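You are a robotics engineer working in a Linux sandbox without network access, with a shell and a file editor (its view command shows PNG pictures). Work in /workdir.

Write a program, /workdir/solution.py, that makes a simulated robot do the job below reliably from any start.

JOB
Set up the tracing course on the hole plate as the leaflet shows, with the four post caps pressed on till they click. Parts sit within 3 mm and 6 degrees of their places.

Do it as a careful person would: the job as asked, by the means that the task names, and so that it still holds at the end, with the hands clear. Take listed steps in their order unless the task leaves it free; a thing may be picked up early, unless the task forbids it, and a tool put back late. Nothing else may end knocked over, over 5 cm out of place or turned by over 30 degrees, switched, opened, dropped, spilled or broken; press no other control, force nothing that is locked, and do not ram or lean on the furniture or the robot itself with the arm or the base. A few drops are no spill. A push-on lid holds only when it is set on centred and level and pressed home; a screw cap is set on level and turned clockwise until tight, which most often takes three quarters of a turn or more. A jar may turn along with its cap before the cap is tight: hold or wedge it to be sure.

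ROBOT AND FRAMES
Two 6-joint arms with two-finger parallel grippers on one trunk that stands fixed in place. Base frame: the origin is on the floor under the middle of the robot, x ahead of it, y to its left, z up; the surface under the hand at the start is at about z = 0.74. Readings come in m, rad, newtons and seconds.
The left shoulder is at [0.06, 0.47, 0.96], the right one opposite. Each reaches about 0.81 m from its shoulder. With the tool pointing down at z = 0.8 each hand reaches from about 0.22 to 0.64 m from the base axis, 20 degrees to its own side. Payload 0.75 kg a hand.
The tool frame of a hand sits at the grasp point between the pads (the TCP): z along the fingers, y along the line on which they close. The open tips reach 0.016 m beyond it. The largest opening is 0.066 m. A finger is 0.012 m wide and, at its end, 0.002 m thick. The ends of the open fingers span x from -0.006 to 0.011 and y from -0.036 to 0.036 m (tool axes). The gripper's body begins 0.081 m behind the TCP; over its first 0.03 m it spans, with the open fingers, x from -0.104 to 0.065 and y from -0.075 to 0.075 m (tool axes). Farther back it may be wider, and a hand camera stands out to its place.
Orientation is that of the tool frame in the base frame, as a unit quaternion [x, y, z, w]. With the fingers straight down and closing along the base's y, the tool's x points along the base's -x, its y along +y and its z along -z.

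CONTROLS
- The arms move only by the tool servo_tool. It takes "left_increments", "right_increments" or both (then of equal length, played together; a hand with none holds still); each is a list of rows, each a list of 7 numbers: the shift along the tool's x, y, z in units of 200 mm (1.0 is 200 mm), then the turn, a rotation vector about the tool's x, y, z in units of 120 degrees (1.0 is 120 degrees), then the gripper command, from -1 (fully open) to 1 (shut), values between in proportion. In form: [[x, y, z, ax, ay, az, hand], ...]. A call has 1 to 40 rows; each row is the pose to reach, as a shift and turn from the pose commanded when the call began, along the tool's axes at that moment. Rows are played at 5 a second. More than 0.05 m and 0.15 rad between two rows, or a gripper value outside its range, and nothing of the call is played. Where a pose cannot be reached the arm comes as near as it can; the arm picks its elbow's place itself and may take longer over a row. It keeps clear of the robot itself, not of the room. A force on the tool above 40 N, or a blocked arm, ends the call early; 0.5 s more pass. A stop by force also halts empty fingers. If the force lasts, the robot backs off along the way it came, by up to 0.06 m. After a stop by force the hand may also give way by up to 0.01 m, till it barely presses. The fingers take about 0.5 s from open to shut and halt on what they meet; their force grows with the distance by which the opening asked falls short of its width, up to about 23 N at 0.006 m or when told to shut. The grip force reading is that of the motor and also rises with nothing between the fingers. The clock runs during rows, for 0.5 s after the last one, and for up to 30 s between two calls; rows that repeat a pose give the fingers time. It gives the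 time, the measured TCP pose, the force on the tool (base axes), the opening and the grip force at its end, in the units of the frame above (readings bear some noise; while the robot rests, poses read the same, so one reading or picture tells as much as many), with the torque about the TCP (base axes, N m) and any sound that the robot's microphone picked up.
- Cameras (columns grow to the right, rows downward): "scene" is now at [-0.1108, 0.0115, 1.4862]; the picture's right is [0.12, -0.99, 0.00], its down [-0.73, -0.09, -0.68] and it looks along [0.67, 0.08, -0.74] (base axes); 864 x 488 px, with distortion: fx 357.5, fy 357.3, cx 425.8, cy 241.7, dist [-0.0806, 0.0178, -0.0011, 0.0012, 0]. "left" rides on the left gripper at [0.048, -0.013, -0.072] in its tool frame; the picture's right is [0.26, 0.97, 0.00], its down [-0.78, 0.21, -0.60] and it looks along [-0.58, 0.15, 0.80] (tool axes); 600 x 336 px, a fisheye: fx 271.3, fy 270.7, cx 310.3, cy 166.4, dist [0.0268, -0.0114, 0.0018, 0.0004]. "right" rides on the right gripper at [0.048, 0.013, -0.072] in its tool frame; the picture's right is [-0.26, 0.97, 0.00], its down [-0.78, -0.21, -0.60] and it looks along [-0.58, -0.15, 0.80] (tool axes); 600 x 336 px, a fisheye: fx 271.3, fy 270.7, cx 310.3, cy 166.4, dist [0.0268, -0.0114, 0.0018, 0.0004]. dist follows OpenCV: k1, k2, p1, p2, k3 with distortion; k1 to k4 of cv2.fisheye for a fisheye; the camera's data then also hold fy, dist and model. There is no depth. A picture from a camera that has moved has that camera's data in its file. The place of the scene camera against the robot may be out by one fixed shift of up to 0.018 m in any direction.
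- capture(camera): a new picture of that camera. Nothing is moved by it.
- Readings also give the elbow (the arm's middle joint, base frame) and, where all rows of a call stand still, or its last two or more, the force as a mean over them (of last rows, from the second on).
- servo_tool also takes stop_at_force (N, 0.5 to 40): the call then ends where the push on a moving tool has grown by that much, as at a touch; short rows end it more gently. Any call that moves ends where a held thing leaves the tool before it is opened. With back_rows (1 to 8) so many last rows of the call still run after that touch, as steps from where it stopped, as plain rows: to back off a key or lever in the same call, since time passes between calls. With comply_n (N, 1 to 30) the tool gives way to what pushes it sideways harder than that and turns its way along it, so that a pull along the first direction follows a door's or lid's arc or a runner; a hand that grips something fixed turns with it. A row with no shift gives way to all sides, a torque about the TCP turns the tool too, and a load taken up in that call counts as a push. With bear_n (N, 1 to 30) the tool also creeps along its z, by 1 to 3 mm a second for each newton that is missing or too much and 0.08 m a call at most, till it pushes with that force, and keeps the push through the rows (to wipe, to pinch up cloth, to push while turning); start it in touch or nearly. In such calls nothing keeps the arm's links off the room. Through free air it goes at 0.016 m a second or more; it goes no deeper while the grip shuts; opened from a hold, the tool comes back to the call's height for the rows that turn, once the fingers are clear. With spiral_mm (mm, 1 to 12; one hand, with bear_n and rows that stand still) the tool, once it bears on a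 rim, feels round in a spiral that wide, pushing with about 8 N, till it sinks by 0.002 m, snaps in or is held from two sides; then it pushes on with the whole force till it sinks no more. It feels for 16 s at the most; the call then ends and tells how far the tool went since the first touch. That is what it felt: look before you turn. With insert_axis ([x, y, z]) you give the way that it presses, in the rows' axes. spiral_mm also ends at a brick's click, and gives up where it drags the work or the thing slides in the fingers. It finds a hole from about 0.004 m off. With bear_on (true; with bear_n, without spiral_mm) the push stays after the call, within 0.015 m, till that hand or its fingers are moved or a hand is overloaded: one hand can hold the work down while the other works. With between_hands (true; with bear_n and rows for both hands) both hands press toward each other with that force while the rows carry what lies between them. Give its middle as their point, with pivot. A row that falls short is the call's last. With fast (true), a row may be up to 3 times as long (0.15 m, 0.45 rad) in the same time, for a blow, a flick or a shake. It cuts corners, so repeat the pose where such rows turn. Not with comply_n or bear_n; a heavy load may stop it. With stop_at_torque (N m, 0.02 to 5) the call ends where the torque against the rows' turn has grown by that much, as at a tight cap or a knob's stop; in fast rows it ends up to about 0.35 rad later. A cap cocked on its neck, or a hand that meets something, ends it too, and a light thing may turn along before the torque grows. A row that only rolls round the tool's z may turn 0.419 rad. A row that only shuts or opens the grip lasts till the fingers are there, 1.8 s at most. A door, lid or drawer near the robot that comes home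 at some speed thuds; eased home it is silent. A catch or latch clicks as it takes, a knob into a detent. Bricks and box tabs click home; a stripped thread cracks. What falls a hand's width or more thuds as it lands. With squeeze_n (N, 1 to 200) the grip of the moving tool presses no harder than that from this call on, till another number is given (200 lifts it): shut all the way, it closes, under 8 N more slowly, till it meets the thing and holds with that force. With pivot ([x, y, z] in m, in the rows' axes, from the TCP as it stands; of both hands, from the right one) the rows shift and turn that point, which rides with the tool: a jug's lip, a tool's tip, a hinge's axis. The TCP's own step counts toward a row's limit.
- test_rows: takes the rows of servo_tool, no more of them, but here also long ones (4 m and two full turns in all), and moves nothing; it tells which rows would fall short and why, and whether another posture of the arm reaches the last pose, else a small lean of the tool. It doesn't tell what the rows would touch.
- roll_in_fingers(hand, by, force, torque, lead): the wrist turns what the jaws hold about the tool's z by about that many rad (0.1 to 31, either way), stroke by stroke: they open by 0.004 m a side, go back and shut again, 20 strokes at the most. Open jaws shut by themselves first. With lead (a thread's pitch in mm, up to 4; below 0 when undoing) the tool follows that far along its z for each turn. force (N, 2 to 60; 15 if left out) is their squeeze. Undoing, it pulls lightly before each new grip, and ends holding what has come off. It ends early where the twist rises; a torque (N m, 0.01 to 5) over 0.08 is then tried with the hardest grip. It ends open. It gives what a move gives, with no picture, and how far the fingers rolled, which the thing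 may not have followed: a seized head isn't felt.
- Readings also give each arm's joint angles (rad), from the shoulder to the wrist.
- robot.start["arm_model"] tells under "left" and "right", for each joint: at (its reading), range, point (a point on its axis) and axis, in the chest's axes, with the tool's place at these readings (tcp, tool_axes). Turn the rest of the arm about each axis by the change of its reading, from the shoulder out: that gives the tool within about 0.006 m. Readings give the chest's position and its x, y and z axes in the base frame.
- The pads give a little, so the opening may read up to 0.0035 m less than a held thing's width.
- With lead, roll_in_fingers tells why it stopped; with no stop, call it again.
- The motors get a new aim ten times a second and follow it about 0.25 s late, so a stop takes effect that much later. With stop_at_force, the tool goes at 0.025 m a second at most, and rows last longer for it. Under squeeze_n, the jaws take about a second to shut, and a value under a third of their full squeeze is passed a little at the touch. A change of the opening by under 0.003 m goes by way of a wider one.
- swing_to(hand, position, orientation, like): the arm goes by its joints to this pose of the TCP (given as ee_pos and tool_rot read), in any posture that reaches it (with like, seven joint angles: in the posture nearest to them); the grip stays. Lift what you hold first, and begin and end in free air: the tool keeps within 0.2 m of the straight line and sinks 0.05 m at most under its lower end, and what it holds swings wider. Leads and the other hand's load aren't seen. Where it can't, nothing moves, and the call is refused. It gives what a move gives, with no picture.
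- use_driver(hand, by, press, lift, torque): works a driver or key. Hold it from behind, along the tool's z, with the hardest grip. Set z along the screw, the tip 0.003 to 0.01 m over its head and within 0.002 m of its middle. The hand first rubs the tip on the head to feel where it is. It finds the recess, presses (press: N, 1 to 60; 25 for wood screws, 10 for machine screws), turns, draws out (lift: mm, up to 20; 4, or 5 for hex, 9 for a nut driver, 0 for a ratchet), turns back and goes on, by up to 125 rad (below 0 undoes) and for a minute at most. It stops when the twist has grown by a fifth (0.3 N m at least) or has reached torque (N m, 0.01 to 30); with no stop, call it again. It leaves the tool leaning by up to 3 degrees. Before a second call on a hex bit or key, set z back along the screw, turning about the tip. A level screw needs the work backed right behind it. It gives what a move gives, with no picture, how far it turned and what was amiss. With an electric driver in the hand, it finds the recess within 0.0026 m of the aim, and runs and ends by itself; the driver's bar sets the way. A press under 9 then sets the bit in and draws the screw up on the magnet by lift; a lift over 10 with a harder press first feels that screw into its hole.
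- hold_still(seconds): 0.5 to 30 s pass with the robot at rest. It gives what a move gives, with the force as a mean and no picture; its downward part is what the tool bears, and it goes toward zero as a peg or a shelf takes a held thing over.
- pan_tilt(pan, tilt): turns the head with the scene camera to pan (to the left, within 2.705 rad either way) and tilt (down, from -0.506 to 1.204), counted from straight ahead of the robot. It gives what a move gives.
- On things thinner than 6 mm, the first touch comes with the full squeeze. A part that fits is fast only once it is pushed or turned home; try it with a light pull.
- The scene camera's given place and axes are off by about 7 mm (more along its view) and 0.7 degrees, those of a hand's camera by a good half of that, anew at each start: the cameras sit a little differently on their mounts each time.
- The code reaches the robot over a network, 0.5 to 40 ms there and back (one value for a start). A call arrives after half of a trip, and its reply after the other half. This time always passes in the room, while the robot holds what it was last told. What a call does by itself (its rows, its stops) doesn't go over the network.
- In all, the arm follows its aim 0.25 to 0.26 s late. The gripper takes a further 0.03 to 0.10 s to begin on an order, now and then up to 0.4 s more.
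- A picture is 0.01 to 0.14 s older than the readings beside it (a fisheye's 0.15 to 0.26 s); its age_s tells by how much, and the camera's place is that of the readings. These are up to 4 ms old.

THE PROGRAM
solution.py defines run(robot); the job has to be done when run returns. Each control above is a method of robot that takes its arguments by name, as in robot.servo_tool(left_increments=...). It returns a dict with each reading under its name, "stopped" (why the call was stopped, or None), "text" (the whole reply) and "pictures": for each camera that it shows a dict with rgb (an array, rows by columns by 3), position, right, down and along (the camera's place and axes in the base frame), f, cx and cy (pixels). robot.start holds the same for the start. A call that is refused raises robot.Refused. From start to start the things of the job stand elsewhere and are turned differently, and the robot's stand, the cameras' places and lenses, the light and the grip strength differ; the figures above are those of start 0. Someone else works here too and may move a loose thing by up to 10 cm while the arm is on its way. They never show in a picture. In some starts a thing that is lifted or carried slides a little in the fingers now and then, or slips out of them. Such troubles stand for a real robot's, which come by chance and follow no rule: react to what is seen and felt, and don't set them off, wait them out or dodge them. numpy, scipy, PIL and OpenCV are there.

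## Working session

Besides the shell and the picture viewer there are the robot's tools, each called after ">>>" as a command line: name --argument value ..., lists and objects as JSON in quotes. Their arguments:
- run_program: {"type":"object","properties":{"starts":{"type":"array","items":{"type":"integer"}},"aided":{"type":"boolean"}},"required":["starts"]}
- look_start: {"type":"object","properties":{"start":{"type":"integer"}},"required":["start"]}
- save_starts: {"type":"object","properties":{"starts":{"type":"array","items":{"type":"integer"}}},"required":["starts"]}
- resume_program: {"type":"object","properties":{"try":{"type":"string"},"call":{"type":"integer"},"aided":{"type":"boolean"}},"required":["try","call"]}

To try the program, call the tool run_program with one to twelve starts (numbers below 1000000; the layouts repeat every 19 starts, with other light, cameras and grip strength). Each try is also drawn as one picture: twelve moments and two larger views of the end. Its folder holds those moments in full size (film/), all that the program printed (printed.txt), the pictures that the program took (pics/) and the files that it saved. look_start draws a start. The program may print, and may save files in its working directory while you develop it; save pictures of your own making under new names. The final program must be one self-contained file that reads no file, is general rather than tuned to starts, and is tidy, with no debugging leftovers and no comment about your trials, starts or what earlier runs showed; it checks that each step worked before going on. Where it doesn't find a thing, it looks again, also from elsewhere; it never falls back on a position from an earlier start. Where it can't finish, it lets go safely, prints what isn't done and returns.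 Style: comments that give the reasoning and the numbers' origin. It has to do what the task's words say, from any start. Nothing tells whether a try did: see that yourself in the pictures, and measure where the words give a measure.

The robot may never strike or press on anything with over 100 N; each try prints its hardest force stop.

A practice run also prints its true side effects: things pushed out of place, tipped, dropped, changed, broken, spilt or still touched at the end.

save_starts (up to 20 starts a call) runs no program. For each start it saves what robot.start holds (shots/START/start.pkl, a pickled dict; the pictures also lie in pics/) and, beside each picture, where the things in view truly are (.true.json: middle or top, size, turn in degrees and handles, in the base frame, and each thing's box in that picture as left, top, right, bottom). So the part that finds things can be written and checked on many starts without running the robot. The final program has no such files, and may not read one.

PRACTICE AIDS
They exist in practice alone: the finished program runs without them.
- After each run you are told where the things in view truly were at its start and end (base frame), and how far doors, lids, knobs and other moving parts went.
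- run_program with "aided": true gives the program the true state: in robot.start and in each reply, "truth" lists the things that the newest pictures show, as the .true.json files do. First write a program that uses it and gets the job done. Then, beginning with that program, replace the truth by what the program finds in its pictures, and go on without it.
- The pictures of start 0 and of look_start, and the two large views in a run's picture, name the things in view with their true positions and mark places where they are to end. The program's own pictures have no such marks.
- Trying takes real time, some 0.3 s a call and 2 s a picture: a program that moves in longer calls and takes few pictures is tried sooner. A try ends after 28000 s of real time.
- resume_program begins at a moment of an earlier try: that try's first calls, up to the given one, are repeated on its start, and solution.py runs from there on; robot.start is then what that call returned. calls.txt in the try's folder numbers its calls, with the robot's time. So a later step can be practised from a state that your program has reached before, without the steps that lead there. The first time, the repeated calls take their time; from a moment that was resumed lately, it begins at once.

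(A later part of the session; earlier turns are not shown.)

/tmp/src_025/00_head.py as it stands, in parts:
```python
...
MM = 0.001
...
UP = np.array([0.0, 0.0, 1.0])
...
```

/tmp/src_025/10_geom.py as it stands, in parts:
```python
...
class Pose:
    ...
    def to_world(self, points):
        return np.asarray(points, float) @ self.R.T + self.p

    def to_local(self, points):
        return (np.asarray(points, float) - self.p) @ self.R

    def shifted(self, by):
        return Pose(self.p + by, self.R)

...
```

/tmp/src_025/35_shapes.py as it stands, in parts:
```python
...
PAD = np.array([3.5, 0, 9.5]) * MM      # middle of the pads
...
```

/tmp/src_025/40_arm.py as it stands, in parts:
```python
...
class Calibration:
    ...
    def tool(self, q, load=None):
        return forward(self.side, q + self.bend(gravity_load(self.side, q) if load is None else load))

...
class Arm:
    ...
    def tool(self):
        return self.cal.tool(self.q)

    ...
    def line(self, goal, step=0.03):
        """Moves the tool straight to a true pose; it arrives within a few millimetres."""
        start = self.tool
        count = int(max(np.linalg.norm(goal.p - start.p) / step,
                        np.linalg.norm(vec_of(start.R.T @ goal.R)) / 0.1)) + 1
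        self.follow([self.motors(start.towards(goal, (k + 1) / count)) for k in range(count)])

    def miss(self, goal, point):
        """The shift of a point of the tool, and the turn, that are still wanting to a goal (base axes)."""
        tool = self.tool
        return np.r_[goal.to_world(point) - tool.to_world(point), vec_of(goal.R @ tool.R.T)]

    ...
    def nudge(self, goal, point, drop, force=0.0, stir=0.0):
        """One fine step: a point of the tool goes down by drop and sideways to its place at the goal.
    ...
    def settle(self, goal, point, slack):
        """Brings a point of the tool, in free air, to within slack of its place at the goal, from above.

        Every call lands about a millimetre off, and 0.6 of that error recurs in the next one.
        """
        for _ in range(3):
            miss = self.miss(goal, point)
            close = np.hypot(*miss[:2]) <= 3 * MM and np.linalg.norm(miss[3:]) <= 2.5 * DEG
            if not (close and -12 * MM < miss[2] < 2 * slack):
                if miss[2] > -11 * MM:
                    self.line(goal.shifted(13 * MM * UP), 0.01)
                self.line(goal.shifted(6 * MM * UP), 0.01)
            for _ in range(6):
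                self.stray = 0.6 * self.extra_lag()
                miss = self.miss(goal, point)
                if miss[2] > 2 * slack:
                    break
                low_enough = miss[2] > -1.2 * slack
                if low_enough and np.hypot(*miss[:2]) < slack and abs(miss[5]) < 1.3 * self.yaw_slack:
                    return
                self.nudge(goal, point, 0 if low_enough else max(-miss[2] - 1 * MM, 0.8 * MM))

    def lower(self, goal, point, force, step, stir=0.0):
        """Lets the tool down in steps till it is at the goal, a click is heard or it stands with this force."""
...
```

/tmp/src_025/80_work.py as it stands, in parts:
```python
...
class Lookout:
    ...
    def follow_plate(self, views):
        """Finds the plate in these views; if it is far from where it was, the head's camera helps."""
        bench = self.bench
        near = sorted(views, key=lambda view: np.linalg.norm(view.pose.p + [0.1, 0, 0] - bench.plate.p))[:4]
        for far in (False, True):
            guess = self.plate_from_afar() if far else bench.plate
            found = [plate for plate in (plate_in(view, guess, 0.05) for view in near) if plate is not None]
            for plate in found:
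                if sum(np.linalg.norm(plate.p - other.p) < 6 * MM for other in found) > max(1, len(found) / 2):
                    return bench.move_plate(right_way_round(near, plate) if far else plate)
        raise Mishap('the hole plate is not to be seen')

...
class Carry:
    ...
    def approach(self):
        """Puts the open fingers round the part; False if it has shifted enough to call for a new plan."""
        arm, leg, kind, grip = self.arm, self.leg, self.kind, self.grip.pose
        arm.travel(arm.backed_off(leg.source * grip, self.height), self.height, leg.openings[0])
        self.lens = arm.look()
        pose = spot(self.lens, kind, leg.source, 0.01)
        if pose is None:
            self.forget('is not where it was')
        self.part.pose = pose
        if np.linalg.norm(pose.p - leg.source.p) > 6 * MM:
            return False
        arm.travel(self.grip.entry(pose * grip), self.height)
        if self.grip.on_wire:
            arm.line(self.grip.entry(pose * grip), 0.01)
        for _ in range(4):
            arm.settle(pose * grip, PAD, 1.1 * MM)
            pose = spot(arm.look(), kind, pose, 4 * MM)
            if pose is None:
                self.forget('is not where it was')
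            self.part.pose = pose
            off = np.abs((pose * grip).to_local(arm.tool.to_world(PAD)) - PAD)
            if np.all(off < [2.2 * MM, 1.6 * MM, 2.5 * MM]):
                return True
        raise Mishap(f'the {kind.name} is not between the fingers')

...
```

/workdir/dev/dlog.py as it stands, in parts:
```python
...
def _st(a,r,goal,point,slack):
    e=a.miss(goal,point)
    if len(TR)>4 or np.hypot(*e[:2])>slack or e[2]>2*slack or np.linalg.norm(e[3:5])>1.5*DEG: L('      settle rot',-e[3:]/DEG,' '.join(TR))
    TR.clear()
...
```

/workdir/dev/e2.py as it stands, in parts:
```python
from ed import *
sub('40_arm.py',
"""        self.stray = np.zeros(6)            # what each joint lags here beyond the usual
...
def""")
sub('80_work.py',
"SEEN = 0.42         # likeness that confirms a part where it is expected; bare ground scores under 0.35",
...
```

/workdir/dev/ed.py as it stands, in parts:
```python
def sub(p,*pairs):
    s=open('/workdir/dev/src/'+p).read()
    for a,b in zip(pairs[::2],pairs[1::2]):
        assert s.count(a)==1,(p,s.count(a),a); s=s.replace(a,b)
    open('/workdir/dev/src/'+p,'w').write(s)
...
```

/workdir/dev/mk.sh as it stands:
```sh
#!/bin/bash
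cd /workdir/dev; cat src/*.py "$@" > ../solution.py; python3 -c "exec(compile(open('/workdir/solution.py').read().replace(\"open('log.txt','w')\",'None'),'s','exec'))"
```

View /tmp/g.png

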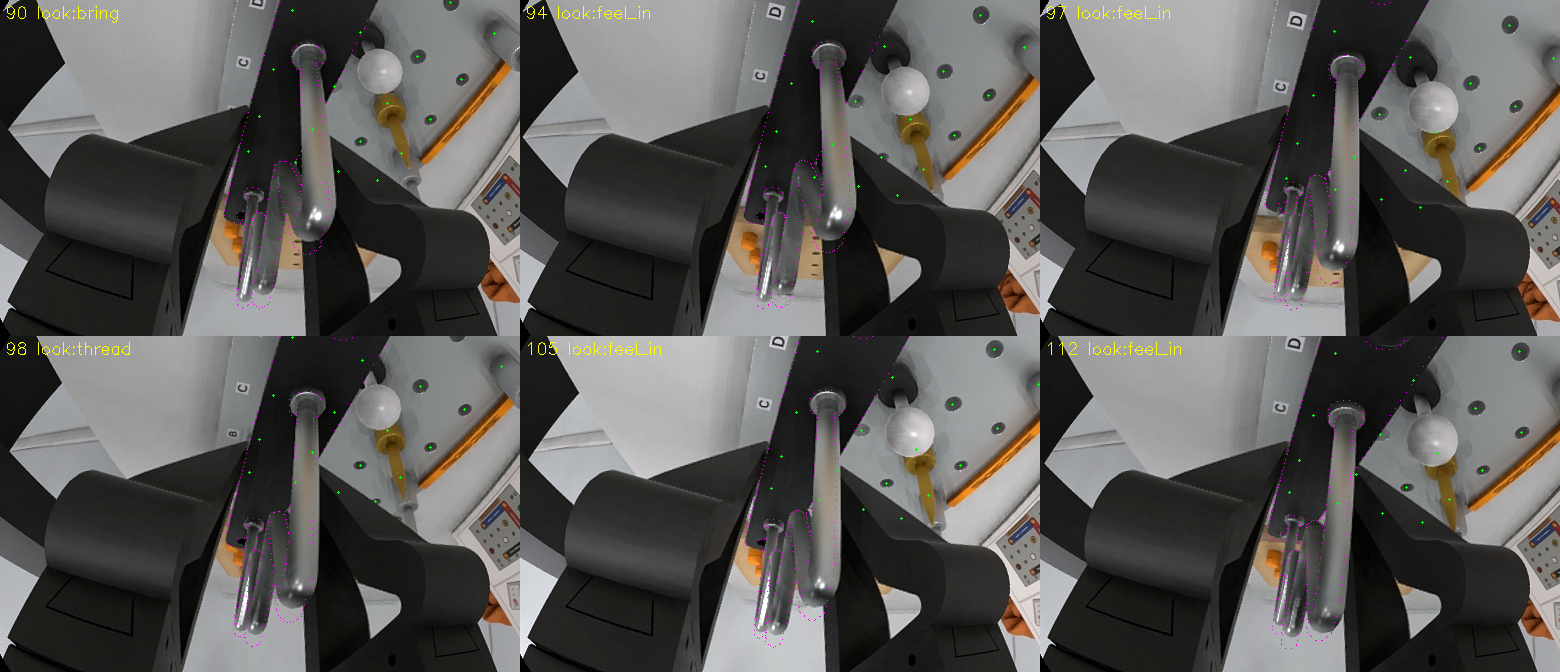

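```bash
cd /workdir/dev; cat > /tmp/e.py <<'E'
import sys; sys.path.append('/workdir/dev')
from ed import sub,between
sub('40_arm.py',
'''        Every call lands about a millimetre off, and 0.6 of that error recurs in the next one.
        """
        for _ in range(3):
''','''        Every call lands about a millimetre off, and 0.6 of that error recurs in the next one.
        Friction swallows two steps at the most, so after three the tool has touched down, with about 4 N.
        It is then lifted and brought to rest just above that height, and True is returned.
        """
        touched, stuck = False, 0
        for _ in range(3):
''',
'''                    return
                self.nudge(goal, point, 0 if low_enough else max(-miss[2] - 1 * MM, 0.8 * MM))
''','''                    return touched
                self.nudge(goal, point, 0 if low_enough else max(-miss[2] - 1 * MM, 0.8 * MM))
                stuck = 0 if low_enough or self.miss(goal, point)[2] - miss[2] > 0.45 * MM else stuck + 1
                if stuck == 3:
                    goal, touched, stuck = goal.shifted(-miss[2] * UP), True, 0
                    self.line(goal.shifted(14 * MM * UP), 0.01)
                    break
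        return touched
''')
sub('80_work.py',
'''            arm.settle(pose * grip, PAD, 1.1 * MM)
''','''            touched = arm.settle(pose * grip, PAD, 1.1 * MM)
''',
'''            off = np.abs((pose * grip).to_local(arm.tool.to_world(PAD)) - PAD)
            if np.all(off < [2.2 * MM, 1.6 * MM, 2.5 * MM]):
''','''            off = arm.miss(pose * grip, PAD)[:3]
            if touched and -4 * MM < off[2] < 0:        # the tips are down on the board, not on the part
                off[2] = 0
            if np.all(np.abs(off @ arm.tool.R) < [2.2 * MM, 1.6 * MM, 2.5 * MM]):
''',
'''bench.plate.p))[:4]''','''bench.plate.p))[:6]''')
E
python3 /tmp/e.py; sed -i 's/    if len(TR)>4 or np.hypot(\*e\[:2\])>slack/    if r or len(TR)>4 or np.hypot(*e[:2])>slack/; s/L(.      settle rot.,/L("      settle touched" if r else "      settle rot",/' dlog.py; grep -n "settle" dlog.py; sed -n '/def settle/,/def lower/p' src/40_arm.py
```

```text
65:    if r or len(TR)>4 or np.hypot(*e[:2])>slack or e[2]>2*slack or np.linalg.norm(e[3:5])>1.5*DEG: L("      settle touched" if r else "      settle rot",-e[3:]/DEG,' '.join(TR))
67:wrapm(Arm,'settle',_st)
    def settle(self, goal, point, slack):
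        """Brings a point of the tool, in free air, to within slack of its place at the goal, from above.

        Every call lands about a millimetre off, and 0.6 of that error recurs in the next one.
        Friction swallows two steps at the most, so after three the tool has touched down, with about 4 N.
        It is then lifted and brought to rest just above that height, and True is returned.
        """
        touched, stuck = False, 0
        for _ in range(3):
            miss = self.miss(goal, point)
            close = np.hypot(*miss[:2]) <= 3 * MM and np.linalg.norm(miss[3:]) <= 2.5 * DEG
            if not (close and -12 * MM < miss[2] < 2 * slack):
                if miss[2] > -11 * MM:
                    self.line(goal.shifted(13 * MM * UP), 0.01)
                self.line(goal.shifted(6 * MM * UP), 0.01)
            for _ in range(6):
                self.stray = 0.6 * self.extra_lag()
                miss = self.miss(goal, point)
                if miss[2] > 2 * slack:
                    break
                low_enough = miss[2] > -1.2 * slack
                if low_enough and np.hypot(*miss[:2]) < slack and abs(miss[5]) < 1.3 * self.yaw_slack:
                    return touched
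                self.nudge(goal, point, 0 if low_enough else max(-miss[2] - 1 * MM, 0.8 * MM))
                stuck = 0 if low_enough or self.miss(goal, point)[2] - miss[2] > 0.45 * MM else stuck + 1
                if stuck == 3:
                    goal, touched, stuck = goal.shifted(-miss[2] * UP), True, 0
                    self.line(goal.shifted(14 * MM * UP), 0.01)
                    break
        return touched

    def lower(self, goal, point, force, step, stir=0.0):
```

```bash
cd /workdir/dev; awk 'length>120{print FILENAME": "FNR": "length}' src/*.py; ./mk.sh dlog.py; timeout 550 python3 mock.py 3 0.3 2>&1 | tail -2; grep -c touched /tmp/log.txt; rm -rf /tmp/src_026; cp -r src /tmp/src_026
```

```text
The course is set up.
calls 678 t 777.3000000000026
0
```

>>> run_program --starts '[95,97,98,99,100,102,103,106,111,112]'

```text
start 95: the program ran to its end; ended at 1300 s after 935 calls; force stops 0; side effects: none; picture: runs/026_start95/film.png
truly, at the start (base frame, m): hole plate middle [0.464, 0.018, 0.753], turned 0.0 degrees; start cone middle [0.308, -0.071, 0.769], turned 83.0 degrees; gauge ball middle [0.63, -0.031, 0.773], turned -4.0 degrees; teach point middle [0.399, -0.437, 0.775], turned -128.0 degrees; finish cone middle [0.561, -0.129, 0.769], turned 91.0 degrees; course post middle [0.554, -0.207, 0.784], turned -93.0 degrees; course post middle [0.552, -0.257, 0.784], turned -93.0 degrees; course post middle [0.549, -0.307, 0.784], turned -93.0 degrees; course post middle [0.546, -0.357, 0.784], turned -93.0 degrees; wave contour middle [0.601, 0.249, 0.801], turned -97.0 degrees; zigzag contour middle [0.492, 0.262, 0.803], turned -97.0 degrees; arch contour middle [0.547, 0.256, 0.806], turned -97.0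 degrees; spacer ring middle [0.429, 0.305, 0.766], turned -97.0 degrees; spacer ring middle [0.42, 0.236, 0.766], turned -97.0 degrees; post cap middle [0.395, -0.198, 0.771], turned -93.0 degrees; post cap middle [0.392, -0.248, 0.771], turned -93.0 degrees
truly, at the end (base frame, m): hole plate middle [0.464, 0.018, 0.753], turned 0.0 degrees; start cone middle [0.364, -0.002, 0.777], turned 83.0 degrees; gauge ball middle [0.484, 0.038, 0.781], turned -5.0 degrees; teach point middle [0.444, -0.002, 0.783], turned -99.0 degrees; finish cone middle [0.564, 0.038, 0.777], turned 151.0 degrees; course post middle [0.524, -0.042, 0.784], turned -114.0 degrees; course post middle [0.524, 0.078, 0.784], turned -101.0 degrees; course post middle [0.404, -0.042, 0.784], turned -95.0 degrees; course post middle [0.404, 0.078, 0.784], turned -56.0 degrees; wave contour middle [0.601, 0.249, 0.801], turned -97.0 degrees; zigzag contour middle [0.463, 0.078, 0.825], turned 0.0 degrees; arch contour middle [0.547, 0.256, 0.806], turned -97.0 degrees; spacer ring middle [0.429, 0.305, 0.766], turned -97.0 degrees; spacer ring middle [0.42, 0.236, 0.766], turned -97.0 degrees; post cap middle [0.394, -0.198, 0.771], turned -93.0 degrees; post cap middle [0.392, -0.248, 0.771], turned -93.0 degrees
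Looking again: there is no way to bring the wave contour at B1-E1
Looking again: there is no way to bring the wave contour at B1-E1
Looking again: there is no way to bring the wave contour at B1-E1
Looking again: there is no way to bring the wave contour at B1-E1
Looking again: there is no way to bring the wave contour at B1-E1
Looking again: there is no way to bring the wave contour at B1-E1
Looking again: there is no way to bring the wave contour at B1-E1
Not done: wave contour at B1-E1, arch contour at B1-B4, ring at E1, ring at E4, cap at B1, cap at E1, cap at B4, cap at E4

start 97: the program ran to its end; ended at 2110 s after 1558 calls; force stops 0; side effects: none; picture: runs/026_start97/film.png
truly, at the start (base frame, m): hole plate middle [0.481, 0.005, 0.753], turned -98.0 degrees; start cone middle [0.63, -0.185, 0.769], turned -139.0 degrees; gauge ball middle [0.641, -0.12, 0.773], turned 104.0 degrees; teach point middle [0.417, -0.404, 0.775], turned -93.0 degrees; finish cone middle [0.331, -0.178, 0.769], turned -169.0 degrees; course post middle [0.565, -0.205, 0.784], turned -90.0 degrees; course post middle [0.565, -0.255, 0.784], turned -90.0 degrees; course post middle [0.565, -0.305, 0.784], turned -90.0 degrees; course post middle [0.565, -0.355, 0.784], turned -90.0 degrees; wave contour middle [0.53, 0.269, 0.801], turned -88.0 degrees; zigzag contour middle [0.421, 0.266, 0.803], turned -88.0 degrees; arch contour middle [0.475, 0.268, 0.806], turned -88.0 degrees; spacer ring middle [0.352, 0.299, 0.766], turned -88.0 degrees; spacer ring middle [0.354, 0.229, 0.766], turned -88.0 degrees; post cap middle [0.405, -0.205, 0.771], turned -90.0 degrees; post cap middle [0.405, -0.255, 0.771], turned -90.0 degrees
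truly, at the end (base frame, m): hole plate middle [0.481, 0.005, 0.753], turned -98.0 degrees; start cone middle [0.474, 0.106, 0.777], turned -162.0 degrees; gauge ball middle [0.498, -0.018, 0.781], turned 128.0 degrees; teach point middle [0.464, 0.027, 0.783], turned -178.0 degrees; finish cone middle [0.487, -0.097, 0.777], turned -174.0 degrees; course post middle [0.548, 0.056, 0.784], turned -86.0 degrees; course post middle [0.532, -0.063, 0.784], turned -108.0 degrees; course post middle [0.413, -0.047, 0.784], turned -104.0 degrees; course post middle [0.429, 0.072, 0.784], turned -47.0 degrees; wave contour middle [0.422, 0.012, 0.823], turned -97.0 degrees; zigzag contour middle [0.541, -0.003, 0.825], turned -98.0 degrees; arch contour middle [0.489, 0.064, 0.836], turned -7.0 degrees; spacer ring middle [0.414, -0.047, 0.804], turned 32.0 degrees; spacer ring middle [0.532, -0.062, 0.804], turned -120.0 degrees; post cap middle [0.548, 0.056, 0.818], turned -88.0 degrees; post cap middle [0.532, -0.063, 0.818], turned -78.0 degrees
Looking again: the teach point has slipped from the grip
Looking again: the zigzag contour has slipped from the grip
Looking again: the zigzag contour does not sit in the fingers as it should
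The course is set up.

start 98: the program ran to its end; ended at 1047 s after 845 calls; force stops 0; side effects: none; picture: runs/026_start98/film.png
truly, at the start (base frame, m): hole plate middle [0.399, -0.055, 0.753], turned 165.0 degrees; start cone middle [0.618, -0.493, 0.769], turned 64.0 degrees; gauge ball middle [0.538, -0.531, 0.773], turned -167.0 degrees; teach point middle [0.377, -0.517, 0.775], turned 59.0 degrees; finish cone middle [0.611, -0.216, 0.769], turned 112.0 degrees; course post middle [0.515, -0.255, 0.784], turned -90.0 degrees; course post middle [0.515, -0.305, 0.784], turned -90.0 degrees; course post middle [0.515, -0.355, 0.784], turned -90.0 degrees; course post middle [0.515, -0.405, 0.784], turned -90.0 degrees; wave contour middle [0.573, 0.225, 0.801], turned -81.0 degrees; zigzag contour middle [0.464, 0.209, 0.803], turned -81.0 degrees; arch contour middle [0.518, 0.217, 0.806], turned -81.0 degrees; spacer ring middle [0.391, 0.233, 0.766], turned -81.0 degrees; spacer ring middle [0.402, 0.164, 0.766], turned -81.0 degrees; post cap middle [0.355, -0.255, 0.771], turned -90.0 degrees; post cap middle [0.355, -0.305, 0.771], turned -90.0 degrees
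truly, at the end (base frame, m): hole plate middle [0.399, -0.055, 0.753], turned 165.0 degrees; start cone middle [0.501, -0.061, 0.777], turned 119.0 degrees; gauge ball middle [0.374, -0.069, 0.781], turned -102.0 degrees; teach point middle [0.423, -0.04, 0.783], turned 124.0 degrees; finish cone middle [0.297, -0.048, 0.777], turned 143.0 degrees; course post middle [0.472, -0.012, 0.784], turned -95.0 degrees; course post middle [0.356, 0.019, 0.784], turned -86.0 degrees; course post middle [0.441, -0.128, 0.784], turned -105.0 degrees; course post middle [0.325, -0.097, 0.784], turned -47.0 degrees; wave contour middle [0.414, 0.003, 0.823], turned -15.0 degrees; zigzag contour middle [0.384, -0.112, 0.825], turned -15.0 degrees; arch contour middle [0.457, -0.07, 0.836], turned -105.0 degrees; spacer ring middle [0.325, -0.096, 0.804], turned -107.0 degrees; spacer ring middle [0.356, 0.019, 0.804], turned -86.0 degrees; post cap middle [0.472, -0.012, 0.818], turned 146.0 degrees; post cap middle [0.356, 0.019, 0.818], turned -85.0 degrees
The course is set up.

start 99: the program ran to its end; ended at 1268 s after 1023 calls; force stops 0; side effects: none; picture: runs/026_start99/film.png
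truly, at the start (base frame, m): hole plate middle [0.464, -0.009, 0.753], turned -10.0 degrees; start cone middle [0.289, -0.144, 0.769], turned -146.0 degrees; gauge ball middle [0.509, -0.502, 0.773], turned 47.0 degrees; teach point middle [0.435, -0.484, 0.775], turned -153.0 degrees; finish cone middle [0.267, -0.368, 0.75], turned -87.0 degrees; course post middle [0.539, -0.198, 0.784], turned -90.0 degrees; course post middle [0.539, -0.248, 0.784], turned -90.0 degrees; course post middle [0.54, -0.298, 0.784], turned -90.0 degrees; course post middle [0.54, -0.348, 0.784], turned -90.0 degrees; wave contour middle [0.497, 0.231, 0.801], turned -111.0 degrees; zigzag contour middle [0.394, 0.269, 0.803], turned -111.0 degrees; arch contour middle [0.445, 0.25, 0.806], turned -111.0 degrees; spacer ring middle [0.343, 0.326, 0.766], turned -111.0 degrees; spacer ring middle [0.318, 0.26, 0.766], turned -111.0 degrees; post cap middle [0.379, -0.199, 0.771], turned -90.0 degrees; post cap middle [0.379, -0.249, 0.771], turned -90.0 degrees
truly, at the end (base frame, m): hole plate middle [0.464, -0.009, 0.753], turned -10.0 degrees; start cone middle [0.362, -0.011, 0.777], turned -127.0 degrees; gauge ball middle [0.487, 0.007, 0.781], turned 77.0 degrees; teach point middle [0.441, -0.025, 0.783], turned -101.0 degrees; finish cone middle [0.566, -0.008, 0.777], turned 41.0 degrees; course post middle [0.534, 0.039, 0.784], turned -46.0 degrees; course post middle [0.512, -0.079, 0.784], turned -112.0 degrees; course post middle [0.416, 0.061, 0.784], turned -12.0 degrees; course post middle [0.394, -0.057, 0.784], turned -47.0 degrees; wave contour middle [0.453, -0.068, 0.823], turned -11.0 degrees; zigzag contour middle [0.475, 0.05, 0.825], turned -11.0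 degrees; arch contour middle [0.405, 0.002, 0.836], turned -100.0 degrees; spacer ring middle [0.512, -0.08, 0.804], turned -172.0 degrees; spacer ring middle [0.534, 0.038, 0.804], turned -125.0 degrees; post cap middle [0.534, 0.039, 0.818], turned -19.0 degrees; post cap middle [0.512, -0.079, 0.818], turned -100.0 degrees
The course is set up.

start 100: the program ran to its end; ended at 1182 s after 975 calls; force stops 0; side effects: none; picture: runs/026_start100/film.png
truly, at the start (base frame, m): hole plate middle [0.488, 0.01, 0.753], turned -178.0 degrees; start cone middle [0.539, -0.514, 0.769], turned 66.0 degrees; gauge ball middle [0.496, -0.16, 0.773], turned 27.0 degrees; teach point middle [0.676, -0.321, 0.775], turned 33.0 degrees; finish cone middle [0.401, -0.427, 0.769], turned -25.0 degrees; course post middle [0.565, -0.205, 0.784], turned -90.0 degrees; course post middle [0.565, -0.255, 0.784], turned -90.0 degrees; course post middle [0.565, -0.305, 0.784], turned -90.0 degrees; course post middle [0.565, -0.355, 0.784], turned -90.0 degrees; wave contour middle [0.536, 0.322, 0.795], turned 87.0 degrees; zigzag contour middle [0.422, 0.35, 0.795], turned -8.0 degrees; arch contour middle [0.432, 0.169, 0.798], turned 3.0 degrees; spacer ring middle [0.387, 0.297, 0.766], turned -86.0 degrees; spacer ring middle [0.391, 0.227, 0.766], turned -86.0 degrees; post cap middle [0.405, -0.205, 0.771], turned -90.0 degrees; post cap middle [0.405, -0.255, 0.771], turned -90.0 degrees
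truly, at the end (base frame, m): hole plate middle [0.488, 0.01, 0.753], turned -178.0 degrees; start cone middle [0.588, 0.034, 0.777], turned -141.0 degrees; gauge ball middle [0.469, -0.01, 0.781], turned 0.0 degrees; teach point middle [0.507, 0.031, 0.783], turned 65.0 degrees; finish cone middle [0.389, -0.013, 0.777], turned -3.0 degrees; course post middle [0.55, -0.048, 0.784], turned -120.0 degrees; course post middle [0.546, 0.072, 0.784], turned -77.0 degrees; course post middle [0.43, -0.052, 0.784], turned -99.0 degrees; course post middle [0.426, 0.068, 0.784], turned -47.0 degrees; wave contour middle [0.486, 0.07, 0.823], turned -178.0 degrees; zigzag contour middle [0.49, -0.049, 0.825], turned -178.0 degrees; arch contour middle [0.549, 0.012, 0.836], turned 92.0 degrees; spacer ring middle [0.426, 0.068, 0.804], turned -88.0 degrees; spacer ring middle [0.43, -0.052, 0.804], turned -71.0 degrees; post cap middle [0.55, -0.048, 0.818], turned 82.0 degrees; post cap middle [0.546, 0.072, 0.818], turned -27.0 degrees
The course is set up.

start 102: the program ran to its end; ended at 1260 s after 878 calls; force stops 0; side effects: none; picture: runs/026_start102/film.png
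truly, at the start (base frame, m): hole plate middle [0.572, -0.053, 0.753], turned 105.0 degrees; start cone middle [0.594, -0.519, 0.769], turned -166.0 degrees; gauge ball middle [0.479, -0.555, 0.773], turned 42.0 degrees; teach point middle [0.376, -0.201, 0.775], turned -53.0 degrees; finish cone middle [0.622, -0.509, 0.75], turned 2.0 degrees; course post middle [0.615, -0.255, 0.784], turned -90.0 degrees; course post middle [0.615, -0.305, 0.784], turned -90.0 degrees; course post middle [0.615, -0.355, 0.784], turned -90.0 degrees; course post middle [0.615, -0.405, 0.784], turned -90.0 degrees; wave contour middle [0.625, 0.22, 0.801], turned -90.0 degrees; zigzag contour middle [0.515, 0.22, 0.803], turned -90.0 degrees; arch contour middle [0.57, 0.22, 0.806], turned -90.0 degrees; spacer ring middle [0.447, 0.255, 0.766], turned -90.0 degrees; spacer ring middle [0.447, 0.185, 0.766], turned -90.0 degrees; post cap middle [0.455, -0.255, 0.771], turned -90.0 degrees; post cap middle [0.455, -0.305, 0.771], turned -90.0 degrees
truly, at the end (base frame, m): hole plate middle [0.572, -0.053, 0.753], turned 105.0 degrees; start cone middle [0.617, -0.144, 0.777], turned -121.0 degrees; gauge ball middle [0.548, -0.038, 0.781], turned 117.0 degrees; teach point middle [0.596, -0.067, 0.783], turned 62.0 degrees; finish cone middle [0.527, 0.039, 0.777], turned 68.0 degrees; course post middle [0.615, 0.021, 0.784], turned -104.0 degrees; course post middle [0.645, -0.096, 0.784], turned -45.0 degrees; course post middle [0.499, -0.01, 0.784], turned -26.0 degrees; course post middle [0.529, -0.126, 0.784], turned -64.0 degrees; wave contour middle [0.626, 0.22, 0.801], turned -90.0 degrees; zigzag contour middle [0.514, -0.067, 0.825], turned -75.0 degrees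; arch contour middle [0.57, 0.22, 0.806], turned -90.0 degrees; spacer ring middle [0.447, 0.255, 0.766], turned -90.0 degrees; spacer ring middle [0.447, 0.185, 0.766], turned -90.0 degrees; post cap middle [0.455, -0.255, 0.771], turned -90.0 degrees; post cap middle [0.455, -0.305, 0.771], turned -90.0 degrees
Looking again: the wave contour is not where it was
Looking again: there is no way to bring the wave contour at B1-E1
Looking again: there is no way to bring the wave contour at B1-E1
Looking again: there is no way to bring the wave contour at B1-E1
Looking again: there is no way to bring the wave contour at B1-E1
Looking again: there is no way to bring the wave contour at B1-E1
Looking again: there is no way to bring the wave contour at B1-E1
Not done: wave contour at B1-E1, arch contour at B1-B4, ring at E1, ring at E4, cap at B1, cap at E1, cap at B4, cap at E4

start 103: the program ran to its end; ended at 1242 s after 996 calls; force stops 0; side effects: none; picture: runs/026_start103/film.png
truly, at the start (base frame, m): hole plate middle [0.505, -0.009, 0.753], turned 88.0 degrees; start cone middle [0.646, -0.127, 0.769], turned -141.0 degrees; gauge ball middle [0.636, -0.014, 0.773], turned -178.0 degrees; teach point middle [0.323, -0.144, 0.775], turned 20.0 degrees; finish cone middle [0.649, -0.174, 0.769], turned -89.0 degrees; course post middle [0.574, -0.219, 0.784], turned -94.0 degrees; course post middle [0.57, -0.269, 0.784], turned -94.0 degrees; course post middle [0.567, -0.318, 0.784], turned -94.0 degrees; course post middle [0.563, -0.368, 0.784], turned -94.0 degrees; wave contour middle [0.612, 0.256, 0.801], turned -90.0 degrees; zigzag contour middle [0.502, 0.257, 0.803], turned -90.0 degrees; arch contour middle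 [0.557, 0.256, 0.806], turned -90.0 degrees; spacer ring middle [0.434, 0.292, 0.766], turned -90.0 degrees; spacer ring middle [0.433, 0.222, 0.766], turned -90.0 degrees; post cap middle [0.414, -0.207, 0.771], turned -94.0 degrees; post cap middle [0.411, -0.257, 0.771], turned -94.0 degrees
truly, at the end (base frame, m): hole plate middle [0.505, -0.009, 0.753], turned 88.0 degrees; start cone middle [0.521, -0.11, 0.777], turned -112.0 degrees; gauge ball middle [0.486, 0.011, 0.781], turned 141.0 degrees; teach point middle [0.524, -0.03, 0.783], turned 17.0 degrees; finish cone middle [0.489, 0.092, 0.777], turned -32.0 degrees; course post middle [0.567, 0.049, 0.784], turned -88.0 degrees; course post middle [0.563, -0.071, 0.784], turned -119.0 degrees; course post middle [0.447, 0.053, 0.784], turned -29.0 degrees; course post middle [0.443, -0.067, 0.784], turned -59.0 degrees; wave contour middle [0.565, -0.012, 0.823], turned -92.0 degrees; zigzag contour middle [0.444, -0.007, 0.825], turned -92.0 degrees; arch contour middle [0.503, -0.069, 0.836], turned 178.0 degrees; spacer ring middle [0.447, 0.053, 0.804], turned -135.0 degrees; spacer ring middle [0.568, 0.049, 0.804], turned -101.0 degrees; post cap middle [0.567, 0.049, 0.818], turned -58.0 degrees; post cap middle [0.563, -0.071, 0.818], turned 154.0 degrees
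The course is set up.

start 106: the program ran to its end; ended at 1663 s after 1157 calls; force stops 0; side effects: none; picture: runs/026_start106/film.png
truly, at the start (base frame, m): hole plate middle [0.529, 0.002, 0.753], turned 72.0 degrees; start cone middle [0.647, -0.223, 0.769], turned 167.0 degrees; gauge ball middle [0.356, -0.055, 0.773], turned -40.0 degrees; teach point middle [0.535, -0.403, 0.775], turned 83.0 degrees; finish cone middle [0.675, -0.492, 0.769], turned -71.0 degrees; course post middle [0.565, -0.205, 0.784], turned -90.0 degrees; course post middle [0.565, -0.255, 0.784], turned -90.0 degrees; course post middle [0.565, -0.305, 0.784], turned -90.0 degrees; course post middle [0.565, -0.355, 0.784], turned -90.0 degrees; wave contour middle [0.59, 0.276, 0.801], turned -92.0 degrees; zigzag contour middle [0.48, 0.28, 0.803], turned -92.0 degrees; arch contour middle [0.535, 0.278, 0.806], turned -92.0 degrees; spacer ring middle [0.414, 0.317, 0.766], turned -92.0 degrees; spacer ring middle [0.411, 0.247, 0.766], turned -92.0 degrees; post cap middle [0.405, -0.205, 0.771], turned -90.0 degrees; post cap middle [0.405, -0.255, 0.771], turned -90.0 degrees
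truly, at the end (base frame, m): hole plate middle [0.529, 0.002, 0.753], turned 72.0 degrees; start cone middle [0.517, -0.099, 0.777], turned 160.0 degrees; gauge ball middle [0.516, 0.027, 0.781], turned -29.0 degrees; teach point middle [0.542, -0.023, 0.783], turned 65.0 degrees; finish cone middle [0.541, 0.103, 0.777], turned -7.0 degrees; course post middle [0.604, 0.041, 0.784], turned -65.0 degrees; course post middle [0.568, -0.073, 0.784], turned -28.0 degrees; course post middle [0.453, -0.037, 0.784], turned -98.0 degrees; course post middle [0.49, 0.078, 0.784], turned -77.0 degrees; wave contour middle [0.586, -0.016, 0.823], turned -108.0 degrees; zigzag contour middle [0.471, 0.021, 0.825], turned -108.0 degrees; arch contour middle [0.535, 0.278, 0.806], turned -92.0 degrees; spacer ring middle [0.414, 0.317, 0.766], turned -92.0 degrees; spacer ring middle [0.411, 0.247, 0.766], turned -92.0 degrees; post cap middle [0.404, -0.205, 0.771], turned -90.0 degrees; post cap middle [0.404, -0.255, 0.771], turned -90.0 degrees
Looking again: there is no way to bring the arch contour at B1-B4
Looking again: there is no way to bring the arch contour at B1-B4
Looking again: there is no way to bring the arch contour at B1-B4
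Looking again: there is no way to bring the arch contour at B1-B4
Looking again: there is no way to bring the arch contour at B1-B4
Looking again: there is no way to bring the arch contour at B1-B4
Looking again: there is no way to bring the arch contour at B1-B4
Not done: arch contour at B1-B4, ring at E1, ring at E4, cap at B1, cap at E1, cap at B4, cap at E4

start 111: the program ran to its end; ended at 1372 s after 1035 calls; force stops 0; side effects: none; picture: runs/026_start111/film.png
truly, at the start (base frame, m): hole plate middle [0.506, -0.07, 0.753], turned -152.0 degrees; start cone middle [0.644, -0.377, 0.769], turned -15.0 degrees; gauge ball middle [0.311, -0.298, 0.75], turned 91.0 degrees; teach point middle [0.306, -0.226, 0.775], turned 98.0 degrees; finish cone middle [0.497, -0.519, 0.769], turned -94.0 degrees; course post middle [0.565, -0.255, 0.784], turned -90.0 degrees; course post middle [0.565, -0.305, 0.784], turned -90.0 degrees; course post middle [0.565, -0.355, 0.784], turned -90.0 degrees; course post middle [0.565, -0.405, 0.784], turned -90.0 degrees; wave contour middle [0.561, 0.205, 0.801], turned -103.0 degrees; zigzag contour middle [0.454, 0.229, 0.803], turned -103.0 degrees; arch contour middle [0.507, 0.217, 0.806], turned -103.0 degrees; spacer ring middle [0.395, 0.278, 0.766], turned -103.0 degrees; spacer ring middle [0.38, 0.21, 0.766], turned -103.0 degrees; post cap middle [0.405, -0.255, 0.771], turned -90.0 degrees; post cap middle [0.405, -0.305, 0.771], turned -90.0 degrees
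truly, at the end (base frame, m): hole plate middle [0.506, -0.07, 0.753], turned -152.0 degrees; start cone middle [0.585, -0.005, 0.777], turned 92.0 degrees; gauge ball middle [0.498, -0.097, 0.781], turned -108.0 degrees; teach point middle [0.515, -0.043, 0.783], turned 78.0 degrees; finish cone middle [0.428, -0.135, 0.777], turned -45.0 degrees; course post middle [0.531, 0.012, 0.784], turned -28.0 degrees; course post middle [0.587, -0.094, 0.784], turned -31.0 degrees; course post middle [0.425, -0.045, 0.784], turned -27.0 degrees; course post middle [0.482, -0.151, 0.784], turned -73.0 degrees; wave contour middle [0.478, -0.016, 0.823], turned -152.0 degrees; zigzag contour middle [0.534, -0.123, 0.825], turned -151.0 degrees; arch contour middle [0.559, -0.041, 0.836], turned 118.0 degrees; spacer ring middle [0.481, -0.152, 0.804], turned -155.0 degrees; spacer ring middle [0.425, -0.045, 0.804], turned -90.0 degrees; post cap middle [0.531, 0.012, 0.818], turned 87.0 degrees; post cap middle [0.587, -0.094, 0.818], turned 87.0 degrees
The course is set up.

start 112: the program ran to its end; ended at 1146 s after 928 calls; force stops 0; side effects: none; picture: runs/026_start112/film.png
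truly, at the start (base frame, m): hole plate middle [0.49, -0.056, 0.753], turned -97.0 degrees; start cone middle [0.295, -0.019, 0.769], turned 82.0 degrees; gauge ball middle [0.535, -0.471, 0.773], turned -32.0 degrees; teach point middle [0.291, -0.311, 0.775], turned -44.0 degrees; finish cone middle [0.624, -0.355, 0.769], turned -109.0 degrees; course post middle [0.522, -0.251, 0.784], turned -90.0 degrees; course post middle [0.521, -0.301, 0.784], turned -90.0 degrees; course post middle [0.521, -0.351, 0.784], turned -90.0 degrees; course post middle [0.52, -0.401, 0.784], turned -90.0 degrees; wave contour middle [0.555, 0.208, 0.801], turned -92.0 degrees; zigzag contour middle [0.445, 0.212, 0.803], turned -92.0 degrees; arch contour middle [0.5, 0.21, 0.806], turned -92.0 degrees; spacer ring middle [0.379, 0.249, 0.766], turned -92.0 degrees; spacer ring middle [0.376, 0.179, 0.766], turned -92.0 degrees; post cap middle [0.362, -0.25, 0.771], turned -90.0 degrees; post cap middle [0.361, -0.3, 0.771], turned -90.0 degrees
truly, at the end (base frame, m): hole plate middle [0.49, -0.056, 0.753], turned -97.0 degrees; start cone middle [0.483, 0.046, 0.777], turned 94.0 degrees; gauge ball middle [0.507, -0.078, 0.781], turned 10.0 degrees; teach point middle [0.472, -0.034, 0.783], turned -91.0 degrees; finish cone middle [0.497, -0.158, 0.777], turned -86.0 degrees; course post middle [0.557, -0.004, 0.784], turned -40.0 degrees; course post middle [0.542, -0.123, 0.784], turned -109.0 degrees; course post middle [0.438, 0.011, 0.784], turned -18.0 degrees; course post middle [0.423, -0.108, 0.784], turned -58.0 degrees; wave contour middle [0.431, -0.049, 0.823], turned -97.0 degrees; zigzag contour middle [0.55, -0.063, 0.825], turned -97.0 degrees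; arch contour middle [0.497, 0.004, 0.836], turned -7.0 degrees; spacer ring middle [0.423, -0.108, 0.804], turned -148.0 degrees; spacer ring middle [0.542, -0.123, 0.804], turned -97.0 degrees; post cap middle [0.557, -0.004, 0.818], turned 82.0 degrees; post cap middle [0.542, -0.123, 0.818], turned -78.0 degrees
The course is set up.
```

```bash
cd /workdir/dev; for s in 95 102 106; do echo == $s; grep -A1 "^survey\|^left\|^right" ../runs/026_start$s/log.txt | grep -v "^--\|plate (\|plate None" | cut -c1-330 | sed 's/; ring.*//' | awk 'NR<3||/survey|wave|arch/' | head -12 | cut -c1-260; grep "^t=.*contour" ../runs/026_start$s/log.txt | cut -c1-220; done; cat t_why.py
```

```text
== 95
left [-1.  -0.1  0.2  1.   1.9  0.4] [-1.9 -2.5  0.5] [-0.2 -0.3  0.   0.  -0.   0. ]
right [-0.9 -0.  -0.3  3.6 -0.  -2.2] [ 1.8  0.2 -0.5] [ 0.  -0.2 -0.  -0.   0.  -0.1]
survey #32 plate [462.9  24.5 762. ] 0.3 front 0.290 back 0.650 boards [([471.2, -272.7], -3), ([508.3, 265.6], -6)]
    arch c [542, 262, 770]; wave c [596, 257, 778]L; zigzag [488, 268, 770]; start  [308, -67, 740]; finish [561, -123, 740]; gauge  [630, -25, 740]; teach  [400, -433, 740]; cap [388, -343, 762]; cap [390, -293, 763]; cap [396, -191, 761]; cap [393, -242, 761
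survey #137 plate [462.7  22.2 762. ] 0.2 front 0.290 back 0.643 boards [([470.9, -272.5], -3), ([507.3, 265.8], -6)]
    arch c [543, 260, 770]; wave c [596, 256, 778]L
survey #153 plate [463.   24.2 762. ] 0.3 front 0.290 back 0.645 boards [([470.8, -272.6], -3), ([508.7, 265.2], -6)]
    arch c [543, 262, 768]; wave c [596, 256, 774]L
survey #169 plate [463.1  24.3 762. ] 0.3 front 0.290 back 0.645 boards [([471.0, -272.3], -3), ([508.6, 265.5], -6)]
    arch c [544, 262, 768]; wave c [598, 256, 774]L
survey #185 plate [462.6  24.7 762. ] 0.3 front 0.290 back 0.644 boards [([470.9, -272.6], -3), ([507.9, 265.9], -6)]
    arch c [542, 262, 770]; wave c [596, 256, 773]L
t=484 zigzag contour at B4-E4 left tilt 10 turn 0 pad [0.  0.  1.5] cost 0.5 from [488 268 770] to [462  82 792] q [ 22  36  93  11  47 -81] [46 47 66 -8 60 50] open [36. 36.]
== 102
left [-1.2 -0.3 -0.1  4.1 -2.2 -0.5] [ 7.5 -1.3 -5.6] [-0.2 -0.1  0.   0.   0.  -0. ]
right [-0.3 -0.2  0.3 -0.4 -2.3  1.2] [ 0.3  0.4 -0. ] [ 0.2 -0.2  0.   0.  -0.  -0.1]
survey #32 plate [580.8 -55.5 762. ] 104.5 front 0.348 back 0.699 boards [([542.4, -333.4], 0), ([544.3, 216.8], 0)]
    arch c [580, 217, 769]; wave c [636, 219, 768]; zigzag [525, 217, 769]; start  [600, -523, 740]; finish [628, -484, 749]L; gauge  [486, -558, 740]; teach  [385, -203, 740]; cap [463, -408, 761]; cap [463, -308, 762]; cap [462, -358, 762]; cap [463, -257, 7
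survey #114 plate [581.1 -56.1 762. ] 104.4 front 0.348 back 0.699 boards [([542.2, -333.1], 0), ([545.3, 216.8], 0)]
    arch c [581, 217, 770]
survey #130 plate [581.4 -55.4 762. ] 104.6 front 0.348 back 0.700 boards [([545.6, 216.8], 0), ([541.9, -333.3], 0)]
    arch c [581, 217, 770]
survey #146 plate [581.4 -55.5 762. ] 104.4 front 0.348 back 0.700 boards [([542.1, -333.3], 0), ([545.3, 216.1], 0)]
    arch c [581, 216, 769]
survey #162 plate [580.9 -56.1 762. ] 104.4 front 0.348 back 0.699 boards [([542.0, -333.4], 0), ([544.8, 216.6], 0)]
    arch c [581, 217, 769]
t=492 zigzag contour at B4-E4 left tilt 40 turn 0 pad [-20.    0.    1.5] cost 2.4 from [525 217 769] to [523 -71 792] q [  12   44   88   53   52 -114] [ 43  62  45  31  42 -51] open [36. 31.]
t=667 wave contour at B1-E1 left tilt 55 turn -165 pad [35.5  0.  27. ] cost 7.2 from [636 219 768] to [640 -40 792] q [   5   58   61   63   61 -101] [ 34  67  39  46  31 -57] open [19. 19.]
t=702 wave contour at B1-E1 left tilt 55 turn -165 pad [35.5  0.  27. ] cost 7.2 from [639 209 769] to [640 -40 792] q [  6  59  60  63  60 -99] [ 34  67  39  46  31 -57] open [19. 19.]
== 106
left [-0.3  0.   0.  -1.1  0.9 -0.8] [ 0.6 -2.8 -3.8] [-0.3  0.   0.  -0.   0.  -0.1]
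right [ 0.1 -0.  -0.2  1.3 -1.3 -2. ] [-7.   1.   5.2] [-0.3  0.1 -0.1 -0.   0.  -0.1]
survey #32 plate [530.    8.6 762. ] 72.5 front 0.290 back 0.701 boards [([489.6, -274.0], 1), ([498.6, 284.3], -1)]
    arch c [534, 284, 773]L; wave c [590, 282, 768]; zigzag [480, 285, 768]; start  [651, -216, 740]; finish [681, -486, 740]; gauge  [358, -50, 741]; teach  [539, -396, 741]; cap [409, -350, 761]; cap [408, -250, 761]; cap [408, -300, 761]; cap [408, -200, 76
survey #192 plate [530.3   8.  762. ] 72.6 front 0.293 back 0.654 boards [([489.0, -274.3], 0), ([498.9, 284.3], -1)]
    arch c [532, 284, 776]L
survey #208 plate [530.5   8.2 762. ] 72.5 front 0.293 back 0.654 boards [([488.4, -274.2], 0), ([498.8, 284.6], -1)]
    arch c [533, 282, 772]L
survey #224 plate [530.5   8.  762. ] 72.6 front 0.293 back 0.654 boards [([488.6, -274.1], 0), ([499.0, 284.5], -2)]
    arch c [534, 284, 774]L
survey #240 plate [530.2   8.2 762. ] 72.6 front 0.293 back 0.653 boards [([488.7, -273.9], 1), ([498.8, 284.3], -1)]
    arch c [533, 284, 776]L
t=481 zigzag contour at B4-E4 left tilt 15 turn 0 pad [0. 0. 4.] cost 1.3 from [480 285 768] to [473  26 792] q [ 18  34  99  20  44 -88] [ 43  60  42  14  72 -68] open [36. 36.]
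t=1029 wave contour at B1-E1 left tilt 45 turn -135 pad [35.5  0.  27. ] cost 6.7 from [590 282 768] to [588 -11 792] q [   6   37  100   80   28 -109] [ 34  58  52  36  35 -52] open [19. 19.]
from tb import *
import collections
cals={s:Calibration(s) for s in SIDES}
def why(s,idx,shift=None):
    b=truth_bench(s); free=list(b.parts)
    if shift is not None: b.plate=b.plate.nudged(np.r_[shift[0],shift[1],0,0,0,shift[2]*DEG])
    for st in COURSE[:idx+1]:
        c=[p for p in free if p.kind is st.kind]
        if not c: continue
        p=min(c,key=lambda p:np.linalg.norm(p.pose.p-b.plate.p)); free.remove(p)
        if st is not COURSE[idx]: p.pose=b.place(st)
    pl=Planner(b,cals,p)
    for name,pose in (('src',p.pose),('dst',b.place(st))):
        S=Station(pl,pose); out=collections.defaultdict(list)
        for side in SIDES:
            for n,g in enumerate(pl.grips):
                h=S.hold(side,n)[0]
                if h<np.inf: out[side+('w' if g.width<0.01 else '')].append(round(g.tilt/DEG))
        print(s,st.name,name,(pose.p*1000).round(),round(heading(pose.R[:,0])/DEG),{k:sorted(set(v)) for k,v in out.items()})
    print('  stops',[((x.pose.p[:2]*1000).round().tolist(),round(heading(x.pose.R[:,0])/DEG)) for x in pl.stops()],'front',b.front,b.back,[(x.p,heading(x.R[:,0])/DEG) for x in [b.plate]+b.boards])
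if __name__=='__main__':
    why(int(sys.argv[1]),int(sys.argv[2]))
```

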